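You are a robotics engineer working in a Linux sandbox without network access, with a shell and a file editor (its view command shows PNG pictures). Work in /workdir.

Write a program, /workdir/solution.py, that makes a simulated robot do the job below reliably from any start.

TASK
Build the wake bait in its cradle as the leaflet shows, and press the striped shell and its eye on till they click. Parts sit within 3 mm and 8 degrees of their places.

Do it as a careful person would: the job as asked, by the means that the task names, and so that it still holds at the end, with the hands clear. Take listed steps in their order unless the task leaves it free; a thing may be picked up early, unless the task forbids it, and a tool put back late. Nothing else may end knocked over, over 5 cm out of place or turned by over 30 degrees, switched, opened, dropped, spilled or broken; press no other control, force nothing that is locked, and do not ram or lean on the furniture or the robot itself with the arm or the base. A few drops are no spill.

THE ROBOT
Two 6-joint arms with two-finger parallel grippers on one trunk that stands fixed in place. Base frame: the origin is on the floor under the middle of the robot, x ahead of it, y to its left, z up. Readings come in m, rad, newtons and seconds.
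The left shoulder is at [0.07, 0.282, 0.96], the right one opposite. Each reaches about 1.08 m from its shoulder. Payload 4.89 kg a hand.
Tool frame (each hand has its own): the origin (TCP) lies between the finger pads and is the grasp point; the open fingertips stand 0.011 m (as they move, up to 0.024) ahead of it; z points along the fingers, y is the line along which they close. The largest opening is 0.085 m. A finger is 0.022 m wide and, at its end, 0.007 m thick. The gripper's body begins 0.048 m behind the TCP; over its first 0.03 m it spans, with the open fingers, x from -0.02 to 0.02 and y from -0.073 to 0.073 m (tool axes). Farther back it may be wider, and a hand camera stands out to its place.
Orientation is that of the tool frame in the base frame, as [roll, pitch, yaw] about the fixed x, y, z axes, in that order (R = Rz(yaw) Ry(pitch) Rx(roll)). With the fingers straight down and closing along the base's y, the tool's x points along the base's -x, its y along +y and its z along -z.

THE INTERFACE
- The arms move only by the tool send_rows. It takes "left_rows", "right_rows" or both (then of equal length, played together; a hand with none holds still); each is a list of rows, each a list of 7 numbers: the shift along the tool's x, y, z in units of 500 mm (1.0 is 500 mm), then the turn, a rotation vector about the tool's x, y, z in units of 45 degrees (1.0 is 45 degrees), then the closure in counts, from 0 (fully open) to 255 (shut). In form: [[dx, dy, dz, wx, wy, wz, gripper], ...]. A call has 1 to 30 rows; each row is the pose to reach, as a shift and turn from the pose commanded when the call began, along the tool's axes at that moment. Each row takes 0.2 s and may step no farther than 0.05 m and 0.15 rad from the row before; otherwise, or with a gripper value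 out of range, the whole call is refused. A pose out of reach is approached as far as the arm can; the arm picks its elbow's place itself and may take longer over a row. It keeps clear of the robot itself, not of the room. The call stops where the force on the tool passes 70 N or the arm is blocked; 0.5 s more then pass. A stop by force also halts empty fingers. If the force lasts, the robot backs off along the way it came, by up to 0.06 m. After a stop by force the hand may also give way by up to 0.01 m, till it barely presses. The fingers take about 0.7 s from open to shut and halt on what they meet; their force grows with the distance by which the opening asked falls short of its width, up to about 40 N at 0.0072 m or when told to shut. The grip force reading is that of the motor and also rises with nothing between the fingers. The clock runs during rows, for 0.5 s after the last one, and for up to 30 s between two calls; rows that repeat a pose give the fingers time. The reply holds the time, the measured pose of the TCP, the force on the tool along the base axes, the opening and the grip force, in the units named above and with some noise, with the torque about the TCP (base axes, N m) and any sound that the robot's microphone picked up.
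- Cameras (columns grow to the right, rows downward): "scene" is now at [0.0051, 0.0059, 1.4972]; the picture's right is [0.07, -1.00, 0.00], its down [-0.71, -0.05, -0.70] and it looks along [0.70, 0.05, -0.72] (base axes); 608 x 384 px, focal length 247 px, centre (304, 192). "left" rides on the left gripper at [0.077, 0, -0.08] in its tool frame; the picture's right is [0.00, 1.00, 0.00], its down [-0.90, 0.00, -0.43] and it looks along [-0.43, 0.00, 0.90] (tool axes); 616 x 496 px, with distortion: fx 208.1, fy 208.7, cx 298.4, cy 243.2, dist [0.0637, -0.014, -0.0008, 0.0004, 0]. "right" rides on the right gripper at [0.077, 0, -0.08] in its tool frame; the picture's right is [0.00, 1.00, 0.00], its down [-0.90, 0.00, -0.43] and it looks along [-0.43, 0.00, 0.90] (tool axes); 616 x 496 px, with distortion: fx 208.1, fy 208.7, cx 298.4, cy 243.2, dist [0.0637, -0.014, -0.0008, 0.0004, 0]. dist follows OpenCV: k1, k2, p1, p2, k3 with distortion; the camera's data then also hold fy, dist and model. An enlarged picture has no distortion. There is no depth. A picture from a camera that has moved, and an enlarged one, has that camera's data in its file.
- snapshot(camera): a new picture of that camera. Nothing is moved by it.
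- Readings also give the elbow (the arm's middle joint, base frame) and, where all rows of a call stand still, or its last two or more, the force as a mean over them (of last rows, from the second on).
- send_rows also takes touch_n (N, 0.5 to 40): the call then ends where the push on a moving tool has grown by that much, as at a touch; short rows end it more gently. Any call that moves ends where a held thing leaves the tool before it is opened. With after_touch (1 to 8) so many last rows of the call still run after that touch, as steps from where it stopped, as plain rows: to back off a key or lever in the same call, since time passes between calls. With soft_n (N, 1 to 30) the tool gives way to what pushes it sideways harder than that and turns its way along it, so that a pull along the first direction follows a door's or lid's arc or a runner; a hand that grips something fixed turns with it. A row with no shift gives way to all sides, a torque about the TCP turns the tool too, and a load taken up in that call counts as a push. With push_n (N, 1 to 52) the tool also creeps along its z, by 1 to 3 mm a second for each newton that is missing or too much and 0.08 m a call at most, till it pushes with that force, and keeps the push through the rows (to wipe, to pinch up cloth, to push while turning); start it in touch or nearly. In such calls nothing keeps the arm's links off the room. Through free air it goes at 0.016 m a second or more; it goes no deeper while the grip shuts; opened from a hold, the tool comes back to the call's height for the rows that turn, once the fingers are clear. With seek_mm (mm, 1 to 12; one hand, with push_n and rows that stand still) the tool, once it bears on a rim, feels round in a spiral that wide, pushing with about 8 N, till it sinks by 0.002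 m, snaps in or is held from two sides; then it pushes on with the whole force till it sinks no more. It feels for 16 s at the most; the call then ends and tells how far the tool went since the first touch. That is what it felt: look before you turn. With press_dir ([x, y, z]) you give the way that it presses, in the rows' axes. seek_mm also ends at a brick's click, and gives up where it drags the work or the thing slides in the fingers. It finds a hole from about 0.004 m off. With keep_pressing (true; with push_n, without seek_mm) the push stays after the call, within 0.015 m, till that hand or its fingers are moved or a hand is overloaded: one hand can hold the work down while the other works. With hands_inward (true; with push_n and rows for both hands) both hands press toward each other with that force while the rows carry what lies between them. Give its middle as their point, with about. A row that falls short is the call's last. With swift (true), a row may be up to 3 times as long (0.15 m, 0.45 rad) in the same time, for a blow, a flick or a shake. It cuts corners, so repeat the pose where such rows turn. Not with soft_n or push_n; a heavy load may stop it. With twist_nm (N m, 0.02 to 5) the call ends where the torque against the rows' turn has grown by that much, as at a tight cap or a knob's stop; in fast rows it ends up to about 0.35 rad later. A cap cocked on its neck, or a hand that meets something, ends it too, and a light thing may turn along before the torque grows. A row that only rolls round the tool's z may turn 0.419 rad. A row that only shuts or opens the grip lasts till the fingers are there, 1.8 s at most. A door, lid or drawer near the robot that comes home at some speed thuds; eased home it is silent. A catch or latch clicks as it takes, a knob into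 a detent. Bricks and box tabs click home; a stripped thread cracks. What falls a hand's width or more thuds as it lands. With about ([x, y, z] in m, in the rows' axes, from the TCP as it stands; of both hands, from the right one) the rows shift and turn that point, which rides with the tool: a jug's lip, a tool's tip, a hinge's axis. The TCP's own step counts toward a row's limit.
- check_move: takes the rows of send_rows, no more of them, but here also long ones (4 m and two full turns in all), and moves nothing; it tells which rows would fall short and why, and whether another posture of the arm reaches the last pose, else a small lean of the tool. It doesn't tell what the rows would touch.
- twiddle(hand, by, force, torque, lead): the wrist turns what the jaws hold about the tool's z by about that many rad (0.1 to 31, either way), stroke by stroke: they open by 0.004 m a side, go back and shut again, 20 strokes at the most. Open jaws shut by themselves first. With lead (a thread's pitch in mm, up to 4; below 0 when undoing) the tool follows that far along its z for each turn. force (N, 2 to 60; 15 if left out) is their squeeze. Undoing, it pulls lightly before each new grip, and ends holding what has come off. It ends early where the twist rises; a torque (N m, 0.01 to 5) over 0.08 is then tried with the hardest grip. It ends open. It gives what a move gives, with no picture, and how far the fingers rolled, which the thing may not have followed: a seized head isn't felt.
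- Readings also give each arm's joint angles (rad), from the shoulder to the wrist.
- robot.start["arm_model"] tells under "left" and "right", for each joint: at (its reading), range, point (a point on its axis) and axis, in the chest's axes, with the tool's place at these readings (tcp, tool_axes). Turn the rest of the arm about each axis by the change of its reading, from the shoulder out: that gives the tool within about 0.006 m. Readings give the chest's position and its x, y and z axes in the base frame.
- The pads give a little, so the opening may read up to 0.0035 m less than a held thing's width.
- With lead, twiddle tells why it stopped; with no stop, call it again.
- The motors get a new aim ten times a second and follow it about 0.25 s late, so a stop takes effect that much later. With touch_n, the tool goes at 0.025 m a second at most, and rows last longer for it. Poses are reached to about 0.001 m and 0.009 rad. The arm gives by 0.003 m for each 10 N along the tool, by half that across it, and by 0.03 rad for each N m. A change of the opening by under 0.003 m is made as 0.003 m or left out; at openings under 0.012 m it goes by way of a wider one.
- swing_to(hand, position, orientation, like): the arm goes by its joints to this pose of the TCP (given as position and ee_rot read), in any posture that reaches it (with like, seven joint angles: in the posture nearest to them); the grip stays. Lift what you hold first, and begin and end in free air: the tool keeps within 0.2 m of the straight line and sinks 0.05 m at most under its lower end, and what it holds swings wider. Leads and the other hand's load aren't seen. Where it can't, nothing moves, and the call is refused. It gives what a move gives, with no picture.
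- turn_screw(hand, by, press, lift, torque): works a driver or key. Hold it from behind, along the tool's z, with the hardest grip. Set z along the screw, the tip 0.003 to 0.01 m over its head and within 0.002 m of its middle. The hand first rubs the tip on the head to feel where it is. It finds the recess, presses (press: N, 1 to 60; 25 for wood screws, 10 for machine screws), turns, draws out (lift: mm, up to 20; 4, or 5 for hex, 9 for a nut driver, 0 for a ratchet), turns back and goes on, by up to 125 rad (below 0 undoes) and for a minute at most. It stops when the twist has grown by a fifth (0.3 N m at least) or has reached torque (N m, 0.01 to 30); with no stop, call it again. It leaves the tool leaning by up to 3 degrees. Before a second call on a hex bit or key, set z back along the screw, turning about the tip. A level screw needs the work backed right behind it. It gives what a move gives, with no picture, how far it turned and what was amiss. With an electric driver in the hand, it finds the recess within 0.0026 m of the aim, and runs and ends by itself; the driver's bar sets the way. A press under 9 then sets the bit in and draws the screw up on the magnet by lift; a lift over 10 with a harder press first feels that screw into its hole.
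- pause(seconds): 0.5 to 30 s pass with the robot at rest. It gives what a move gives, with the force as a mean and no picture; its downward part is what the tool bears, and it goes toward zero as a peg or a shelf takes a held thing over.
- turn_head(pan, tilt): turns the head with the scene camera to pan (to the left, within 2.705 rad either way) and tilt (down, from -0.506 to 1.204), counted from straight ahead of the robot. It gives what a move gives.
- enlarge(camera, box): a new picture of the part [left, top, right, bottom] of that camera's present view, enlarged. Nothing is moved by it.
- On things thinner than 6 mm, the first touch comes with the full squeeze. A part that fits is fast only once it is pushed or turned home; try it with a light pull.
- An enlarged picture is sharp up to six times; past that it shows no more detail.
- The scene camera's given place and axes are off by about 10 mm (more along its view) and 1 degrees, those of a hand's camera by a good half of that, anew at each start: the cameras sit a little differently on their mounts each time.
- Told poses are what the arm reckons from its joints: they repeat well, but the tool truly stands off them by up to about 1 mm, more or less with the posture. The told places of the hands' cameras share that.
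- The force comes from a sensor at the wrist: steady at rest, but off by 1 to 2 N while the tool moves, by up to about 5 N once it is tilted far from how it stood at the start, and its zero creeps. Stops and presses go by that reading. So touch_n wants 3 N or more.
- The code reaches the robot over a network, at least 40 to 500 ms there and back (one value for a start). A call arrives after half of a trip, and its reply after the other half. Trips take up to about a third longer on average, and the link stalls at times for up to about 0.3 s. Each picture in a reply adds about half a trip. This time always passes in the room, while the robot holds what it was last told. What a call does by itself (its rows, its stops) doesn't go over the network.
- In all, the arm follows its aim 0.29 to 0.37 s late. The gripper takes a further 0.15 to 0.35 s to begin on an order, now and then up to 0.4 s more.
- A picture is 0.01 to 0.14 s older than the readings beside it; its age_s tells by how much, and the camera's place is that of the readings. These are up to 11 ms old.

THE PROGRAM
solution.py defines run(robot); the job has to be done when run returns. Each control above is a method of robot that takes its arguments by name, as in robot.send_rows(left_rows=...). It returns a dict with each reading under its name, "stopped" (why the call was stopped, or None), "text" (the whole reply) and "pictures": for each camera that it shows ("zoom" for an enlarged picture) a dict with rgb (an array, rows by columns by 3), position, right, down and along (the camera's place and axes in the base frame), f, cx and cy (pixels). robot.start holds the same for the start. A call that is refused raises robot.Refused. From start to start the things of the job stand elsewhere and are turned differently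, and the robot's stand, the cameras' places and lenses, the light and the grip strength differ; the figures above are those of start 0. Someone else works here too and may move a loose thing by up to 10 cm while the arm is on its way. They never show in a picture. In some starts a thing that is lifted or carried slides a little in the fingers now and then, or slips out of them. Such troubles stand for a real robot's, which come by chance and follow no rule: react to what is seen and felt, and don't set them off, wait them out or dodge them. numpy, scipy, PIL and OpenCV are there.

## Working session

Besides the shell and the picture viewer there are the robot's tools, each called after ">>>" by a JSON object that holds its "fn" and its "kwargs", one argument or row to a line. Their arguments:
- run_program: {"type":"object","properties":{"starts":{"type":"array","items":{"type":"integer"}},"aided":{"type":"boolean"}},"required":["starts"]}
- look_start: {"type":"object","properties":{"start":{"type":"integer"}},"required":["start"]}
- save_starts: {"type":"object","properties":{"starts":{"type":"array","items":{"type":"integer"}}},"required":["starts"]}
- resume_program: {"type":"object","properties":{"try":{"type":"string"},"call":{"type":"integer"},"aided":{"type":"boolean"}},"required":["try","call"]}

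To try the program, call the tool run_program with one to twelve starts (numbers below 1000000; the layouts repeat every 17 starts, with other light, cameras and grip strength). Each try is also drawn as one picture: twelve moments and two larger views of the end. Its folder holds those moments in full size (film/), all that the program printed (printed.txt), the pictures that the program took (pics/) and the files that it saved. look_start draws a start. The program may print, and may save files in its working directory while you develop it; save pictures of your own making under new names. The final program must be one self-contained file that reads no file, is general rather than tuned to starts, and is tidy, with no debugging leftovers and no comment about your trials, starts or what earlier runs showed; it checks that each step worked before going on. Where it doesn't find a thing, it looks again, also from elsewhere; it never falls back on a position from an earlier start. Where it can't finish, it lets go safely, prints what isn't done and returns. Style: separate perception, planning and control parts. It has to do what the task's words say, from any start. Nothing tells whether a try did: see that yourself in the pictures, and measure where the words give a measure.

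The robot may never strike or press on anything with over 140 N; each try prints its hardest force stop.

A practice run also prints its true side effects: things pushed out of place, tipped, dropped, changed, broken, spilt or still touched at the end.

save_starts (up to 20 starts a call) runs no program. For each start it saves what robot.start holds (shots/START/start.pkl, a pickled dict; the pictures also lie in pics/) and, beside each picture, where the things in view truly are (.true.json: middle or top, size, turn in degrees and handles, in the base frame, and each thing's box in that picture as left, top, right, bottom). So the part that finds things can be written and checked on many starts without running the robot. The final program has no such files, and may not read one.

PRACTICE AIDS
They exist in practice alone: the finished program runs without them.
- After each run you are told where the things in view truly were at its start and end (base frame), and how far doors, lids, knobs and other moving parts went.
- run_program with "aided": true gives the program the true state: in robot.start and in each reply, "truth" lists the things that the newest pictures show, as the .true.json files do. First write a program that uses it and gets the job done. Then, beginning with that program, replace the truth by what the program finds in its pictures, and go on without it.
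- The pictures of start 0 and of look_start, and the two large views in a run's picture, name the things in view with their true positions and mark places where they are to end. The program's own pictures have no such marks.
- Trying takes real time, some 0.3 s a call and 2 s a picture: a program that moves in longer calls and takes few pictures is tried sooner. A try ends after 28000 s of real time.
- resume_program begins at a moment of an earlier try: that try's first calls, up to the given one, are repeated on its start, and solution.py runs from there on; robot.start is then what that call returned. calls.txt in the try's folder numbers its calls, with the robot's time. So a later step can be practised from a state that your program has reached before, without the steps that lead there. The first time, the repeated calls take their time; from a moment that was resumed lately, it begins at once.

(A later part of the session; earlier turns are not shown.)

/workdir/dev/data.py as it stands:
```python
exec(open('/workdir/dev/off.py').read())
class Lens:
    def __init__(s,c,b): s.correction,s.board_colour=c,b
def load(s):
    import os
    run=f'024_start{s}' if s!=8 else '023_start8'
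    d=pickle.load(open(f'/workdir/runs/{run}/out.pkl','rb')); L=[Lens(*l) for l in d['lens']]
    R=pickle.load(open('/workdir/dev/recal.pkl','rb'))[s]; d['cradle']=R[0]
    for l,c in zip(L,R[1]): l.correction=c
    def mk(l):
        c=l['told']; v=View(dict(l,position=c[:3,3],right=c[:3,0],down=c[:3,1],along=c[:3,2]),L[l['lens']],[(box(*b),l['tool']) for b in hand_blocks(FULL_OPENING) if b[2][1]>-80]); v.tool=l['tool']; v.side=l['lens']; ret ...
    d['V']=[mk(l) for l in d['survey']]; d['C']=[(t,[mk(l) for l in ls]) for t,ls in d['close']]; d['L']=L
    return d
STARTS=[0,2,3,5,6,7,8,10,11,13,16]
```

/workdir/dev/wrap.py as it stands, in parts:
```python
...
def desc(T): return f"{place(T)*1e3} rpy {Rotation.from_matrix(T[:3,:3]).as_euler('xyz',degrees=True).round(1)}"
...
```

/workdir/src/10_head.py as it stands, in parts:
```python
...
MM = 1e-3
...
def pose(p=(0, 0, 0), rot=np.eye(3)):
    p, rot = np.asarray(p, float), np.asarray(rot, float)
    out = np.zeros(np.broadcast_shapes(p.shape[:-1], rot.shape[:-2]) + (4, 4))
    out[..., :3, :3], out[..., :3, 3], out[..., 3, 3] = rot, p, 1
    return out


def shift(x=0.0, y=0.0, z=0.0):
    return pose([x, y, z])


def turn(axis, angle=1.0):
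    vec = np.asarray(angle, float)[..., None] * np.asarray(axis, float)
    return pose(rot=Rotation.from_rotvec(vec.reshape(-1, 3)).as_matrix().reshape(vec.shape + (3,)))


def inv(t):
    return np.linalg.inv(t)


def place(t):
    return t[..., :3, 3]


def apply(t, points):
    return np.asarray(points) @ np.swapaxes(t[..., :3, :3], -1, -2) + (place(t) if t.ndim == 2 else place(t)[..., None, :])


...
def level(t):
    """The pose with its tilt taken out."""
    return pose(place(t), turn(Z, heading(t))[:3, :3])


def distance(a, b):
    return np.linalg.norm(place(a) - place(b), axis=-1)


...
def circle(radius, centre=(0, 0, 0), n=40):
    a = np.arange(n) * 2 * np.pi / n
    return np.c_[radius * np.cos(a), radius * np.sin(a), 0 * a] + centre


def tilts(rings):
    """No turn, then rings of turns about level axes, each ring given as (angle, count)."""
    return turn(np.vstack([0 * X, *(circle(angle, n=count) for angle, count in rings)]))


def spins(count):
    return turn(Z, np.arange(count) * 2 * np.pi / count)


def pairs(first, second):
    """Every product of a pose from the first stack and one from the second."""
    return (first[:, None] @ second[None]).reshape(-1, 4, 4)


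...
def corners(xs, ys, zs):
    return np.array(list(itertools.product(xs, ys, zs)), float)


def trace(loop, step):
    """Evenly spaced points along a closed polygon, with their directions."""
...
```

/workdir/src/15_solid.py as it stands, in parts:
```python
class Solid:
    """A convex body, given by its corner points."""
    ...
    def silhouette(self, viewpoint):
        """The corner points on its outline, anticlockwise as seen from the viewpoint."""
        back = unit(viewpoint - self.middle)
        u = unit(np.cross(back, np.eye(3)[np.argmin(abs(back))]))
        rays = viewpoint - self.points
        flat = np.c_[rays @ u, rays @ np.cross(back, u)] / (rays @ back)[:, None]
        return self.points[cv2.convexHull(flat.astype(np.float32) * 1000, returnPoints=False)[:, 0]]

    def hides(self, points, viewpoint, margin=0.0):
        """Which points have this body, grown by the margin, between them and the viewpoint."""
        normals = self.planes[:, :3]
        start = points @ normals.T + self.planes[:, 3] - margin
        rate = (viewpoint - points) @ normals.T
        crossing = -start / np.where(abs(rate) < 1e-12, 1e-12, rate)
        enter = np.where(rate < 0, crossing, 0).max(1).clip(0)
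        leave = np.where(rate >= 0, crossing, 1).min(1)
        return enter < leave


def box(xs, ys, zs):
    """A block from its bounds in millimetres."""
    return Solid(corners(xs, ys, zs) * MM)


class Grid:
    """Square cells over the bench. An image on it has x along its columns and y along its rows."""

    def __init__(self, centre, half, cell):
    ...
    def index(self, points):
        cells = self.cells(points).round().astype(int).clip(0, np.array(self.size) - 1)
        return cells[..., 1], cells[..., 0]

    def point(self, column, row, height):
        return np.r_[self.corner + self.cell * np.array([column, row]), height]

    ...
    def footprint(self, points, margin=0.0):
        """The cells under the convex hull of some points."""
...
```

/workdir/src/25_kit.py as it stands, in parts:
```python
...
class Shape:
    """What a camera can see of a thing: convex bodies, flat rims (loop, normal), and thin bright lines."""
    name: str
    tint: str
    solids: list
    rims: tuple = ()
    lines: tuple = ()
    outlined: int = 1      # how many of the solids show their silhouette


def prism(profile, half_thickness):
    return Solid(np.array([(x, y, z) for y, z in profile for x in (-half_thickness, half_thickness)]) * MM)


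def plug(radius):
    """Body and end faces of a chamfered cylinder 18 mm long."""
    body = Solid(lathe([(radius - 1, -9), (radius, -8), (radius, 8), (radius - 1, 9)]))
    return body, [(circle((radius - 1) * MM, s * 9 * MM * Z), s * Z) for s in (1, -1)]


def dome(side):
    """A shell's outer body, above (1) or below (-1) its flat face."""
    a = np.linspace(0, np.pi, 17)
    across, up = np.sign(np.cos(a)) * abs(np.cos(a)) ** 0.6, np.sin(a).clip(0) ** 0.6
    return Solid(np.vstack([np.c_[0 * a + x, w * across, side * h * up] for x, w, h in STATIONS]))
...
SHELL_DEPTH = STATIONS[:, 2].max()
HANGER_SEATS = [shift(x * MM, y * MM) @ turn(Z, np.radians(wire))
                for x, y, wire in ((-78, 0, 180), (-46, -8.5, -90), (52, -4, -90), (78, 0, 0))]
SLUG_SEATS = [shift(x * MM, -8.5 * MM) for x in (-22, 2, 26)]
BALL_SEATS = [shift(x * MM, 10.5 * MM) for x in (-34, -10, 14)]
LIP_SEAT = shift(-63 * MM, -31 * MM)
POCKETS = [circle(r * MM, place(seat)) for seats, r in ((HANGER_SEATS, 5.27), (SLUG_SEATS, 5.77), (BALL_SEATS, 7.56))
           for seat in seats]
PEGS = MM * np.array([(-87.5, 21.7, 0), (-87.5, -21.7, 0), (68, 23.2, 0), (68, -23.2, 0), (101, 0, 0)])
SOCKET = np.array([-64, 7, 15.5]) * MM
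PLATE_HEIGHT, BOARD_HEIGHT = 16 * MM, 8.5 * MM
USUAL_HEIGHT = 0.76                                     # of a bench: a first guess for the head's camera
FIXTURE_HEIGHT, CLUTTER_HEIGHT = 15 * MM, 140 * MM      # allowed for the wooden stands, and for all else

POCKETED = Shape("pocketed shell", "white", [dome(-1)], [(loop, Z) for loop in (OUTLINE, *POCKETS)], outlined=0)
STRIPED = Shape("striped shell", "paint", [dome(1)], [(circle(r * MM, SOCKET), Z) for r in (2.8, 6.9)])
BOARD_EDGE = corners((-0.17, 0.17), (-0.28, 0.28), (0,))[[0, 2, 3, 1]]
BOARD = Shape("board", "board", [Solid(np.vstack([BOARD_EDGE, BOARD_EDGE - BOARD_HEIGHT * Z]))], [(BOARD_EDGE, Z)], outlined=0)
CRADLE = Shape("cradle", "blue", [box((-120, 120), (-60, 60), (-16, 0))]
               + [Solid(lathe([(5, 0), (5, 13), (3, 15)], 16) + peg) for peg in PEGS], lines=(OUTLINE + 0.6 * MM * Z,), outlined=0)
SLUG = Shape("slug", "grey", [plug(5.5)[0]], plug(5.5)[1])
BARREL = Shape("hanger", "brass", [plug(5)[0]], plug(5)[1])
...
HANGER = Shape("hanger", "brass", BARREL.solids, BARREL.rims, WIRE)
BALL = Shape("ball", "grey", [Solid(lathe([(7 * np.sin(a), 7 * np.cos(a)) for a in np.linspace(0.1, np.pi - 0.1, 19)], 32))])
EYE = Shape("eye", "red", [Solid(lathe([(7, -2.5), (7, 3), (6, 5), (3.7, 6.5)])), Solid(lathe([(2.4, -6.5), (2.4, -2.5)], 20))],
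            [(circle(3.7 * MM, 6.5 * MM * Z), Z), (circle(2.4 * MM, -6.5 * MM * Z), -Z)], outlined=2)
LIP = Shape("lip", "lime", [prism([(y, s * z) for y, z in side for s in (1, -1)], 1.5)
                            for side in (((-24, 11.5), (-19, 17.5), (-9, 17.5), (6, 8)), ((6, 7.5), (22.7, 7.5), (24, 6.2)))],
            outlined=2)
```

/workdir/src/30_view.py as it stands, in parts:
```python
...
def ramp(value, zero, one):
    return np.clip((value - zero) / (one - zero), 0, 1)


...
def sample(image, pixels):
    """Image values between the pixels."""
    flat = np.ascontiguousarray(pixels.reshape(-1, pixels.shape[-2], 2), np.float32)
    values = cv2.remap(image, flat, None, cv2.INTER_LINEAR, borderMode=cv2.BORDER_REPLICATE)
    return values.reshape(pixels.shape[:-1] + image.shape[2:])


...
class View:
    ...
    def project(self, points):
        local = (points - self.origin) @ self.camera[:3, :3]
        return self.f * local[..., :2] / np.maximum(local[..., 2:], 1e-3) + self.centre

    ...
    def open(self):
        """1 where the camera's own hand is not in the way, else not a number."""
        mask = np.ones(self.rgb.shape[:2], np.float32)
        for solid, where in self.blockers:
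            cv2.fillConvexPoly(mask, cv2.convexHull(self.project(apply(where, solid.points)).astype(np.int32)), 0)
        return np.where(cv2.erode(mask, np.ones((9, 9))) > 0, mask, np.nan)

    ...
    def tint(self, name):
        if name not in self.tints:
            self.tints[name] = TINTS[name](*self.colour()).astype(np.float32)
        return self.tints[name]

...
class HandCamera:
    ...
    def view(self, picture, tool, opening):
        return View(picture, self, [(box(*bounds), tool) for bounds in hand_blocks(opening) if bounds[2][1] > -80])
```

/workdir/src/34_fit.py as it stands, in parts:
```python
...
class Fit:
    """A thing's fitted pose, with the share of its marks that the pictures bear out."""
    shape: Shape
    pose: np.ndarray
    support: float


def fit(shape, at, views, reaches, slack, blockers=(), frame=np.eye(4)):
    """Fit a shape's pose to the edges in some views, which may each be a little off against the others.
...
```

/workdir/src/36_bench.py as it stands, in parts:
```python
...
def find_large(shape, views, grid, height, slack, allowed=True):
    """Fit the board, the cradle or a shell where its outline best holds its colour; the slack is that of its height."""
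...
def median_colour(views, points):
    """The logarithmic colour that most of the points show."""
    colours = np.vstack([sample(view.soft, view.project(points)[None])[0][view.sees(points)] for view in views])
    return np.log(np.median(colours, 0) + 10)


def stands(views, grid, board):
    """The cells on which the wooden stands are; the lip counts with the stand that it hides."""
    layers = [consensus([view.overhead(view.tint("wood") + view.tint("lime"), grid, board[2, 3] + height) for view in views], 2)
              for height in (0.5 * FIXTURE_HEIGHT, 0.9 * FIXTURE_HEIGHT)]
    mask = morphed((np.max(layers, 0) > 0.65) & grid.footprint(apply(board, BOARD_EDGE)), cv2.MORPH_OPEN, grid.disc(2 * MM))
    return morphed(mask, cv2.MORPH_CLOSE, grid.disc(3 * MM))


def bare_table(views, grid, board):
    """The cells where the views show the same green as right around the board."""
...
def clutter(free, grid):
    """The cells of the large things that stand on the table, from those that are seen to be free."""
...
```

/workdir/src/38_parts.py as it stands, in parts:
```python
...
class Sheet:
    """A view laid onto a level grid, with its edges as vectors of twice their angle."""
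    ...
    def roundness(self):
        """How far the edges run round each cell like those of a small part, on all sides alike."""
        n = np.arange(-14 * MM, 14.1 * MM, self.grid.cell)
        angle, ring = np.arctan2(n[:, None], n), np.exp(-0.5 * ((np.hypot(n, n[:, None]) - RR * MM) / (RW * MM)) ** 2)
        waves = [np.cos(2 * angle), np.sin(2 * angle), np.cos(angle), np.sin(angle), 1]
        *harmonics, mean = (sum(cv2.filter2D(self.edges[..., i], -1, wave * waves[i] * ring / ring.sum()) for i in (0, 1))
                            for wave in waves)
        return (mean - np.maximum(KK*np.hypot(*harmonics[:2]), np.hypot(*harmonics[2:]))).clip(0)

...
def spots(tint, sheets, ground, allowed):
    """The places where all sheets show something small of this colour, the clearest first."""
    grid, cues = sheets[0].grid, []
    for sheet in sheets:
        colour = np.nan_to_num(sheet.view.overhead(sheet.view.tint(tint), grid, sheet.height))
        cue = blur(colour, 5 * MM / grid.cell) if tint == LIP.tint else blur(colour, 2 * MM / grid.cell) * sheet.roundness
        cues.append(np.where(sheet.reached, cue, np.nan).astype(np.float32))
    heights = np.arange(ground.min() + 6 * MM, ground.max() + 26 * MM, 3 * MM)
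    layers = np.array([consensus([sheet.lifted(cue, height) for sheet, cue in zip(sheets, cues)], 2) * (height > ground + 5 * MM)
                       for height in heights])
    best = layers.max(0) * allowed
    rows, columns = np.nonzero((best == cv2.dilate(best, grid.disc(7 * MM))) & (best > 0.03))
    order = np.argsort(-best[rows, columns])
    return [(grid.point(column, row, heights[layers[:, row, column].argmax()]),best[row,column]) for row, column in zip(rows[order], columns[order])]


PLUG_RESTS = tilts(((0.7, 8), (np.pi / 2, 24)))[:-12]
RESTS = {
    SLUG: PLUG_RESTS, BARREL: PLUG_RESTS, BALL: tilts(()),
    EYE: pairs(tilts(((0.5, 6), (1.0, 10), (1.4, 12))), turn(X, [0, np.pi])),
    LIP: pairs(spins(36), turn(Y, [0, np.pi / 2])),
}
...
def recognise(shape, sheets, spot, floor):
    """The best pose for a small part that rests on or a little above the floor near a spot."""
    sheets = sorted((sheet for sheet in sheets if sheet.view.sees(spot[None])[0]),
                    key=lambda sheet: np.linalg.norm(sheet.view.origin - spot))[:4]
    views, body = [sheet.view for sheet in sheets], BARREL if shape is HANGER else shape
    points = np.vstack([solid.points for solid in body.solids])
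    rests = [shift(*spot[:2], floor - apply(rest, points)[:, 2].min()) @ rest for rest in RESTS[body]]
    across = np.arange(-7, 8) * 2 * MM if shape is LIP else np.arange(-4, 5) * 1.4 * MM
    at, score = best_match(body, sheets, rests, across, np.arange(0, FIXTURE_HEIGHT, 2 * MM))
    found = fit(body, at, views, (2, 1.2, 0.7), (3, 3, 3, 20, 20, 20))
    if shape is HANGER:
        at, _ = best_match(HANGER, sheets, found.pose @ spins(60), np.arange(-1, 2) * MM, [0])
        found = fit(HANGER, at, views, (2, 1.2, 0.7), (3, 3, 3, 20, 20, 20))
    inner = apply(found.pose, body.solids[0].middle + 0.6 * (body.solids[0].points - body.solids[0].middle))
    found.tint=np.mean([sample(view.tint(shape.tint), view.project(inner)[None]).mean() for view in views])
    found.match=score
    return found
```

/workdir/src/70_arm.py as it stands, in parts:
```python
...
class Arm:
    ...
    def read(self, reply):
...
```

View /tmp/m.png

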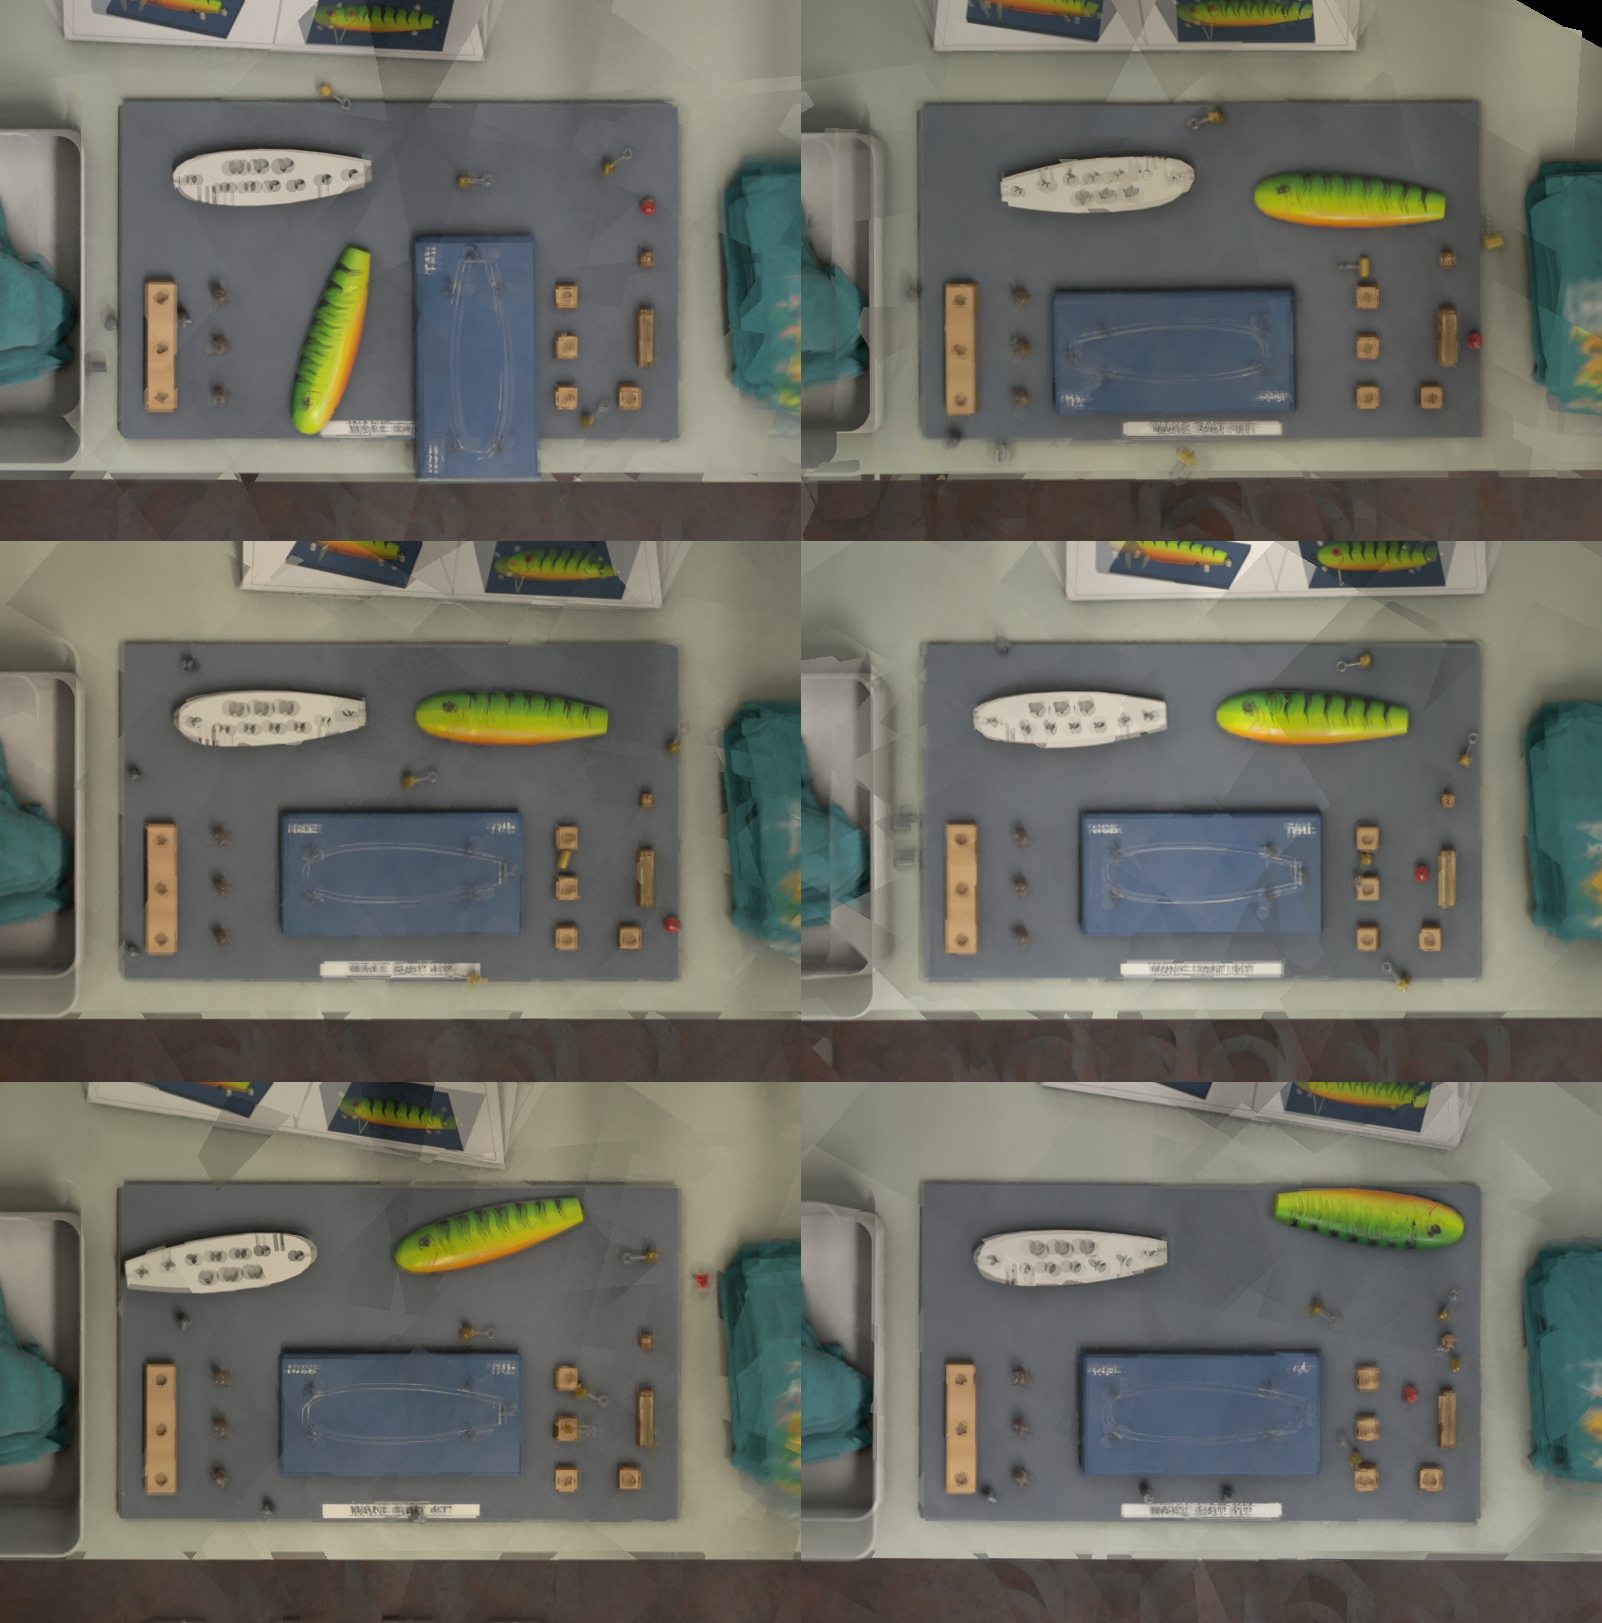

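```bash
cd /workdir; cp -r src dev/src_ctx4; python3 - <<'E'
import re
def sub(path,a,b):
    s=open(path).read(); assert s.count(a)==1,(path,a,s.count(a)); open(path,'w').write(s.replace(a,b))
sub('src/15_solid.py','''        return enter < leave

''','''        return enter < leave

    def roof(self, at, grid):
        """The cells under this body at a pose, and the height of its top over each."""
        rows, columns = np.nonzero(grid.footprint(apply(at, self.points)))
        planes = self.planes @ inv(at)
        planes = planes[planes[:, 2] > 0.05]
        flat = grid.corner + grid.cell * np.c_[columns, rows]
        return (rows, columns), (-(flat @ planes[:, :2].T + planes[:, 3]) / planes[:, 2]).min(1)

''')
sub('src/25_kit.py','''    outlined: int = 1      # how many of the solids show their silhouette
''','''    outlined: int = 1      # how many of the solids show their silhouette

    @functools.cached_property
    def bodies(self):
        """The solids, and the lines given some thickness."""
        return self.solids + [Solid((line[:, None] + corners(*[(-MM, MM)] * 3) * 0.8).reshape(-1, 3)) for line in self.lines]

    @functools.cached_property
    def bulk(self):
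        """Points all over it."""
        step = max(1.5 * MM, self.size / 40)
        return np.vstack([trace(body.silhouette(axis), step)[0] for body in self.bodies for axis in (X, Y, Z)])

    @functools.cached_property
    def size(self):
        return np.ptp(np.vstack([body.points for body in self.bodies]), axis=0).max()
''')
sub('src/25_kit.py','''BALL_SEATS = [shift(x * MM, 10.5 * MM) for x in (-34, -10, 14)]
LIP_SEAT = shift(-63 * MM, -31 * MM)
''','''BALL_SEATS = [shift(x * MM, 10.5 * MM) for x in (-10, -34, 14)]
''')
sub('src/25_kit.py','''FIXTURE_HEIGHT, CLUTTER_HEIGHT = 15 * MM, 140 * MM      # allowed for the wooden stands, and for all else
''','''FIXTURE_HEIGHT, CLUTTER_HEIGHT, LEAFLET_HEIGHT = 15 * MM, 140 * MM, 320 * MM
''')
open('src/25_kit.py','a').write('''FLIPS = turn(X, [0, np.pi])
SYMMETRIES = {POCKETED: spins(1), STRIPED: spins(1), HANGER: FLIPS, SLUG: pairs(spins(24), FLIPS), EYE: spins(24),
              LIP: turn(Y, [0, np.pi]), BALL: pairs(tilts(((0.25, 8), (0.5, 12))), spins(24))}


@dataclass(eq=False)
class Step:
    """One part of the lure, with its seat in the frame of the pocketed shell."""
    name: str
    shape: Shape
    seat: np.ndarray
    entry: float                # height over its seat at which it meets what it goes into
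    sunk: float                 # height over its seat below which it is in
    drop: float = 0.0           # how far it may fall into its seat when let go
    floor: float = 0.0          # level in the shell's frame that the fingertips stay above
    crown: np.ndarray = None    # where it is pressed, in the shell's frame


STEPS = [
    Step("pocketed shell", POCKETED, shift(), 15 * MM, 3.5 * MM, floor=-SHELL_DEPTH),
    *(Step(f"{name} hanger", HANGER, seat, 9 * MM, 5 * MM, 3 * MM)
      for name, seat in zip(("nose", "front belly", "rear belly", "tail"), HANGER_SEATS)),
    *(Step(f"{name} slug", SLUG, seat, 9 * MM, 5 * MM, 3 * MM) for name, seat in zip(("front", "middle", "rear"), SLUG_SEATS)),
    *(Step(f"{name} ball", BALL, shift(z=0.7 * MM) @ seat, 7 * MM, 6 * MM, 4.5 * MM)
      for name, seat in zip(("middle", "front", "rear"), BALL_SEATS)),
    Step("diving lip", LIP, shift(-63 * MM, -31.5 * MM, MM), 6.5 * MM, 2.5 * MM),
    Step("striped shell", STRIPED, shift(z=MM), 9 * MM, 2.5 * MM, crown=np.array([-10 * MM, 0, SHELL_DEPTH])),
    Step("eye", EYE, pose(SOCKET + 3.5 * MM * Z), 3 * MM, 1.2 * MM, floor=SOCKET[2] + 0.5 * MM, crown=SOCKET + 9 * MM * Z),
]


''')
s=open('src/25_kit.py').read().replace('outlined=2)\n\n\nFLIPS','outlined=2)\nFLIPS'); open('src/25_kit.py','w').write(s)

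sub('src/34_fit.py','''    support: float

''','''    support: float
    likeness: float = 0.0

''')
sub('src/34_fit.py','''    """A thing's fitted pose, with the share of its marks that the pictures bear out."""''','''    """A thing's fitted pose, the share of its marks that the pictures bear out, and its score in a search."""''')
sub('src/38_parts.py','- RR * MM) / (RW * MM))','- 6.6 * MM) / (2.3 * MM))')
sub('src/38_parts.py','KK*np.hypot','0.7 * np.hypot')
sub('src/38_parts.py','[(grid.point(column, row, heights[layers[:, row, column].argmax()]),best[row,column]) for','[grid.point(column, row, heights[layers[:, row, column].argmax()]) for')
sub('src/38_parts.py','''    SLUG: PLUG_RESTS, BARREL''','''    SLUG: np.delete(PLUG_RESTS, range(1, 9), 0), BARREL''')
sub('src/38_parts.py','''turn(X, [0, np.pi])),
''','''FLIPS),
''')
sub('src/38_parts.py','''    found.tint=np.mean([sample(view.tint(shape.tint), view.project(inner)[None]).mean() for view in views])
    found.match=score
    return found
''','''    colour = np.mean([sample(view.tint(shape.tint), view.project(inner)[None]).mean() for view in views])
    found.likeness = score * ramp(colour, 0.4, 0.85)
    return found


KINDS = ((HANGER,), (EYE,), (LIP,), (SLUG, BALL))


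def identify(kind, sheets, spot, floor):
    """The likeliest of some shapes of one colour near a spot."""
    return max((recognise(shape, sheets, spot, floor) for shape in kind), key=lambda found: found.likeness)


def candidates(kind, sheets, ground, allowed, count):
    """What may be small parts of a kind, the likeliest first and none twice."""
    grid, kept = sheets[0].grid, []
    found = [identify(kind, sheets, spot, ground[grid.index(spot)]) for spot in spots(kind[0].tint, sheets, ground, allowed)[:count]]
    for each in sorted(found, key=lambda each: -each.likeness):
        if each.likeness > 0.1 and all(distance(each.pose, other.pose) > 8 * MM for other in kept):
            kept.append(each)
    return kept


''')
E
cat > src/40_world.py <<'E'
# ======================================================================================
# Perception: what is known of the bench
# ======================================================================================

class Bench:
    """The cradle, the board, what stands around them, the loose parts, and the parts that are built in."""

    def __init__(self, cradle):
        self.cradle, self.lure = cradle, cradle @ shift(z=SHELL_DEPTH)
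        self.board = shift(*cradle[:2, 3], cradle[2, 3] - PLATE_HEIGHT)
        self.grid = Grid(place(cradle), 0.5, 10 * MM)
        self.flat = np.full(self.grid.size[::-1], self.table, np.float32)
        self.fixed = self.flat + CLUTTER_HEIGHT
        self.loose, self.built = [], []

    @property
    def table(self):
        return self.board[2, 3] - BOARD_HEIGHT

    def move_cradle(self, cradle):
        self.cradle, self.lure = cradle, cradle @ inv(self.cradle) @ self.lure

    def lay_out(self, board):
        """Map the board and the table around it."""
        self.board = board
        self.grid = Grid(place(board), (np.ptp(apply(board, BOARD_EDGE)[:, :2], axis=0) / 2 + 0.13).round(3), MM)
        self.flat = np.where(self.under(BOARD, board), board[2, 3], self.table).astype(np.float32)
        self.fixed = self.flat + CLUTTER_HEIGHT

    def furnish(self, views):
        """Map the stands on the board and the large things around it."""
        covered = self.under(BOARD, self.board, 6 * MM) | self.under(CRADLE, self.cradle, 8 * MM)
        for part in self.loose:
            covered |= self.under(part.shape, part.pose, 10 * MM)
        taken = clutter(bare_table(views, self.grid, self.board) | covered, self.grid) & ~covered
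        behind = np.arange(self.grid.size[0]) > self.grid.cells(apply(self.board, BOARD_EDGE))[:, 0].max()
        wooden = stands(views, self.grid, self.board)
        for shape, at in self.things():
            if shape in (POCKETED, STRIPED):
                wooden &= ~self.under(shape, at, 8 * MM)
        self.fixed = self.flat + (taken * np.where(behind, LEAFLET_HEIGHT, CLUTTER_HEIGHT) + wooden * FIXTURE_HEIGHT).astype(np.float32)

    def under(self, shape, at, margin=0.0):
        return self.grid.footprint(apply(at, shape.bulk), margin)

    def seat(self, step):
        return self.lure @ step.seat

    def things(self):
        """The shapes on the board with their poses."""
        return ([(CRADLE, self.cradle)] + [(step.shape, self.seat(step)) for step in self.built]
                + [(part.shape, part.pose) for part in self.loose])

    def heaped(self, heights, things):
        heights = heights.copy()
        for shape, at in things:
            for body in shape.bodies:
                cells, tops = body.roof(at, self.grid)
                heights[cells] = np.maximum(heights[cells], tops)
        return heights

    def ground(self):
        """The heights of the surfaces on which a small part may lie."""
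        plate = np.where(self.under(CRADLE, self.cradle), self.cradle[2, 3], self.flat).astype(np.float32)
        return self.heaped(plate, [thing for thing in self.things() if thing[0] is POCKETED])

    def floor_under(self, part):
        """The height of the surface on which a part rests, its stand left aside."""
        points = apply(part.pose, part.shape.bulk)
        levels = self.ground()[self.grid.index(points)]
        return max(levels[levels < points[:, 2].min() + 3 * MM], default=self.table)

    def open_to_search(self, ground):
        """The cells where a small part may lie that is not yet known."""
        allowed = self.fixed < ground + 2 * FIXTURE_HEIGHT
        allowed[:, :int(self.grid.cells(apply(self.board, BOARD_EDGE))[:, 0].min() - 60)] = False
        for peg in apply(self.cradle, PEGS):
            allowed &= ~self.grid.footprint(circle(8 * MM, peg))
        for shape, at in self.things()[1:]:
            for loop in POCKETS if shape is POCKETED else [shape.bulk]:
                allowed &= ~self.grid.footprint(apply(at, loop), 3 * MM)
        return allowed

    def add(self, part):
        """Enter a loose part; one that is above the ground has a stand under it."""
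        points = apply(part.pose, part.shape.bulk)
        if part.shape is BALL and points[:, 2].min() > self.floor_under(part) + 6 * MM:
            self.fixed[self.grid.footprint(circle(5 * MM, place(part.pose)))] = points[:, 2].min() + 2 * MM
        self.loose.append(part)

    def missing(self, shape):
        """How many parts of a shape are neither built in nor known to lie about."""
        return sum(step.shape is shape for step in STEPS) - sum(each is shape for each, _ in self.things())

    def heights(self, without=None):
        """The height of everything, or of everything but one loose part."""
        if without is None:
            return self.heaped(self.fixed, self.things())
        fixed = np.where(self.under(without.shape, without.pose, MM), self.flat, self.fixed)
        return self.heaped(fixed, [thing for thing in self.things() if thing[1] is not without.pose])


E
cat > /tmp/a.py <<'E'
exec(open('/workdir/dev/data.py').read())
NAME={HANGER:'hanger',SLUG:'slug',BALL:'ball',EYE:'eye',LIP:'lip'}
def near(f,T):
    c=apply(f.pose,[0.012,0,0]) if f.shape is HANGER else place(f.pose)
    e=min([np.linalg.norm(c-t['centre']) for t in T if NAME[f.shape] in t['name']],default=1); return e
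B=pickle.load(open('/workdir/dev/boards.pkl','rb'))
for s in map(int,sys.argv[1:]):
    t0=time.time(); d=load(s); b=Bench(d['cradle']); V=d['V']; b.lay_out(level(B[s]))
    pts=apply(b.board,corners(np.linspace(-.16,.16,17),np.linspace(-.27,.27,28),(0,)))
    for l in d['L']: l.board_colour=median_colour([v for v in V if v.lens is l],pts)
    g=Grid(place(b.board),(0.3,0.41),3*MM)
    for sh,h in((POCKETED,SHELL_DEPTH),(STRIPED,4*MM)):
        on=g.footprint(apply(b.board,BOARD_EDGE),0.04)
        f=find_large(sh,V,g,b.board[2,3]+h,3,on); b.add(f); print(sh.name,desc(f.pose),'%.2f'%f.support)
    b.furnish(V); G=b.ground(); S=[Sheet(v,b.grid,b.board[2,3]+10*MM) for v in V]
    for kind in KINDS:
        n=sum(b.missing(k) for k in kind); C=candidates(kind,S,G,b.open_to_search(G),4+4*n)
        print(s,kind[0].name,' '.join('%s%s%.2f/%.2f'%('*' if near(f,d['truth'])<.006 else '-',NAME[f.shape][0],f.likeness,f.support) for f in C))
        for f in C:
            if near(f,d['truth'])<.006: b.add(f)
    print('   missing',[(k.name,b.missing(k)) for k in NAME if b.missing(k)],'t %.1f'%(time.time()-t0))
E
(python3 /tmp/a.py 0 2 3 5 6 7 > /tmp/o1 2>&1 &  python3 /tmp/a.py 8 10 11 13 16 > /tmp/o2 2>&1; wait); cat /tmp/o1 /tmp/o2
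```

```text
pocketed shell [890.353 155.768 767.673] rpy [ -1.175  -0.027 -88.142] 0.99
striped shell [724.343  94.971 748.731] rpy [ -0.361   0.079 -16.941] 0.82
0 hanger *h0.54/0.86 *h0.52/0.82 *h0.50/0.82 *h0.45/0.86
0 eye *e0.51/0.86
0 lip 
0 slug *b0.54/0.59 *b0.45/0.51 *s0.41/0.75 *s0.41/0.69 *b0.38/0.71 -s0.30/0.45 -s0.28/0.60 -b0.24/0.66 -b0.23/0.31 -b0.19/0.29 -b0.19/0.47 -b0.18/0.28 -b0.17/0.33 -s0.17/0.30 -b0.16/0.33 -s0.15/0.27 -b0.15/0.36 -b0.13/0.33 -b0.13/0.16 -b0.12/0.31 -b0.12/0.57 -s0.10/0.18
   missing [('slug', 1), ('lip', 1)] t 28.4
pocketed shell [924.056 169.78  767.228] rpy [-0.368 -0.298 62.499] 0.79
striped shell [ 948.057 -120.489  748.258] rpy [ 0.159 -0.001 82.597] 0.93
2 hanger *h0.57/0.88 *h0.47/0.78 *h0.45/0.82 -h0.40/0.56
2 eye *e0.53/0.74
2 lip 
2 slug *b0.55/0.72 *s0.47/0.72 *b0.46/0.68 *s0.46/0.70 *b0.44/0.65 *s0.43/0.79 -b0.38/0.47 -b0.37/0.49 -b0.34/0.41 -b0.27/0.25 -b0.27/0.23 -b0.26/0.34 -b0.23/0.59 -b0.22/0.17 -s0.21/0.29 -s0.19/0.27 -b0.18/0.18 -s0.18/0.71 -s0.17/0.45 -s0.17/0.16 -s0.16/0.27
   missing [('hanger', 1), ('lip', 1)] t 26.9
pocketed shell [884.184 126.209 767.318] rpy [-0.821 -0.111 94.216] 0.93
striped shell [ 867.794 -123.142  749.165] rpy [ -0.15   -0.286 -93.288] 0.84
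3 hanger *h0.55/0.91 -h0.52/0.66 *h0.48/0.75 -h0.48/0.61 *h0.16/0.53
3 eye *e0.39/0.85
3 lip 
3 slug *b0.50/0.40 *b0.49/0.52 *b0.42/0.60 *s0.40/0.74 *s0.31/0.32 -b0.28/0.60 -b0.25/0.25 -b0.24/0.26 -s0.24/0.75 -b0.23/0.38 -b0.22/0.21 -s0.17/0.75 -s0.17/0.82 -s0.14/0.23 -b0.13/0.29 -s0.13/0.66 -s0.11/0.36
   missing [('hanger', 1), ('slug', 1), ('lip', 1)] t 26.1
pocketed shell [922.773 236.887 767.112] rpy [  -0.608   -0.313 -100.528] 0.98
striped shell [941.797 -35.523 749.233] rpy [  0.139  -0.032 -91.83 ] 0.84
5 hanger *h0.53/0.80 *h0.53/0.84 *h0.50/0.87 *h0.45/0.79
5 eye *e0.45/0.63
5 lip *l0.19/0.71
5 slug *b0.51/0.67 *b0.49/0.71 *b0.45/0.63 *s0.40/0.67 *s0.39/0.67 *s0.38/0.69 -s0.33/0.56 -b0.31/0.48 -s0.24/0.44 -s0.23/0.40 -b0.20/0.34 -b0.20/0.41 -b0.19/0.52 -s0.16/0.77 -b0.13/0.18 -s0.12/0.28 -s0.11/0.15 -b0.11/0.19 -b0.11/0.61
   missing [] t 26.0
pocketed shell [940.242 154.107 767.025] rpy [ -0.33   -0.107 -88.062] 0.91
striped shell [939.734 -85.822 748.9  ] rpy [ -0.198  -0.159 -92.077] 0.83
6 hanger *h0.54/0.83 *h0.51/0.67 *h0.48/0.66 *h0.48/0.55
6 eye *e0.48/0.83
6 lip *l0.16/0.66
6 slug *b0.51/0.67 *b0.49/0.69 *b0.45/0.50 *s0.42/0.70 *s0.40/0.73 *s0.39/0.72 -b0.25/0.27 -b0.24/0.33 -b0.20/0.42 -b0.19/0.38 -s0.18/0.26 -s0.18/0.70 -b0.14/0.70 -b0.13/0.64 -s0.12/0.26 -s0.10/0.34 -s0.10/0.24
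   missing [] t 27.1
pocketed shell [895.788 129.361 767.948] rpy [-0.893  0.033 81.811] 0.98
striped shell [889.411 -85.63  749.495] rpy [ -0.423   0.06  -92.002] 0.91
7 hanger *h0.58/0.82 *h0.52/0.85 *h0.51/0.82 *h0.47/0.71 -h0.17/0.51
7 eye *e0.45/0.95
7 lip *l0.16/0.61
7 slug *b0.49/0.53 *b0.45/0.58 *s0.44/0.77 *s0.44/0.58 *b0.43/0.64 *s0.35/0.73 -b0.25/0.37 -b0.24/0.66 -b0.24/0.40 -b0.23/0.26 -s0.22/0.85 -s0.22/0.67 -b0.21/0.31 -s0.19/0.36 -b0.18/0.29 -b0.16/0.37 -s0.13/0.24 -b0.12/0.30 -b0.11/0.25 -b0.10/0.24
   missing [] t 27.9
pocketed shell [940.914 254.685 766.085] rpy [  0.557   0.166 -87.763] 0.78
striped shell [940.996  14.559 747.92 ] rpy [ -0.232  -0.079 -91.778] 0.79
8 hanger *h0.51/0.84 *h0.51/0.85 *h0.49/0.80 *h0.48/0.81
8 eye *e0.52/0.75
8 lip 
8 slug *b0.51/0.46 *b0.46/0.52 *b0.46/0.60 *s0.36/0.73 -b0.28/0.40 -s0.26/0.74 -b0.25/0.42 -s0.24/0.26 -b0.24/0.16 -b0.22/0.24 -b0.19/0.17 -s0.19/0.32 -s0.17/0.52 -b0.17/0.25 -b0.17/0.49 -b0.17/0.24 -s0.16/0.67 -s0.16/0.42 -b0.16/0.38 -b0.15/0.19 -b0.13/0.33 -b0.11/0.35
   missing [('slug', 2), ('lip', 1)] t 25.9
pocketed shell [891.074 204.705 767.721] rpy [ -0.056  -0.216 -88.009] 0.93
striped shell [890.886 -35.633 749.913] rpy [  0.138  -0.325 -91.997] 0.92
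10 hanger *h0.55/0.85 *h0.53/0.84 *h0.51/0.82 *h0.50/0.68
10 eye *e0.58/0.69
10 lip *l0.13/0.70
10 slug *b0.51/0.55 *b0.49/0.53 *b0.49/0.52 *s0.45/0.59 *s0.45/0.74 *s0.44/0.72 -b0.27/0.53 -s0.25/0.84 -b0.23/0.30 -b0.22/0.43 -b0.21/0.35 -b0.21/0.38 -b0.20/0.63 -b0.20/0.40 -b0.20/0.33 -b0.16/0.17 -s0.16/0.89 -s0.15/0.25 -s0.15/0.20 -s0.14/0.26 -b0.13/0.20 -b0.13/0.32 -s0.13/0.67
   missing [] t 31.4
pocketed shell [891.969 204.912 767.062] rpy [ -0.608  -0.291 -87.927] 0.97
striped shell [891.527 -35.077 748.357] rpy [ -0.194  -0.215 -91.869] 0.87
11 hanger *h0.56/0.85 *h0.54/0.79 -h0.50/0.62 *h0.48/0.80
11 eye *e0.43/0.70
11 lip *l0.19/0.56
11 slug *b0.53/0.61 *b0.50/0.50 *s0.42/0.67 *b0.41/0.67 *s0.37/0.65 -b0.29/0.33 -b0.28/0.49 -b0.22/0.37 -b0.22/0.31 -b0.22/0.53 -s0.21/0.74 -b0.20/0.38 -b0.17/0.23 -b0.16/0.37 -s0.14/0.35 -b0.14/0.30 -s0.12/0.12 -b0.12/0.19 -b0.11/0.62 -s0.11/0.22 -b0.10/0.64
   missing [('hanger', 1), ('slug', 1)] t 26.4
pocketed shell [885.684 205.713 766.528] rpy [-0.015 -0.024 96.556] 0.99
striped shell [914.614 -63.025 748.626] rpy [ -0.447   0.003 -74.998] 0.95
13 hanger *h0.53/0.86 *h0.50/0.80 *h0.49/0.84 *h0.45/0.81
13 eye *e0.53/0.66
13 lip 
13 slug *b0.51/0.76 *b0.51/0.52 *b0.48/0.77 *s0.44/0.75 *s0.42/0.71 -b0.42/0.42 -s0.30/0.76 -s0.25/0.34 -s0.24/0.35 -b0.24/0.67 -s0.23/0.68 -s0.20/0.36 -b0.19/0.31 -b0.15/0.13 -b0.15/0.17 -b0.15/0.71 -b0.14/0.23 -b0.14/0.24 -b0.13/0.21 -s0.13/0.28 -s0.13/0.37 -b0.12/0.18 -s0.11/0.39
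   missing [('slug', 1), ('lip', 1)] t 31.2
pocketed shell [990.466 155.392 768.126] rpy [ -0.146   0.024 -88.56 ] 0.95
striped shell [1031.951 -142.148  749.341] rpy [-1.065  0.204 82.064] 0.91
16 hanger *h0.51/0.70 *h0.49/0.78 *h0.40/0.49 *h0.36/0.49
16 eye *e0.44/0.65
16 lip 
16 slug *b0.51/0.63 *b0.49/0.63 *b0.49/0.62 -b0.37/0.36 *s0.36/0.59 -b0.33/0.26 -s0.28/0.42 -b0.28/0.26 -b0.27/0.32 -b0.24/0.35 -b0.21/0.61 -s0.19/0.22 -s0.19/0.30 -s0.17/0.23 -s0.15/0.61 -s0.14/0.21 -b0.14/0.11 -s0.13/0.31 -s0.12/0.39 -s0.12/0.27 -s0.12/0.60
   missing [('slug', 2), ('lip', 1)] t 26.7
```

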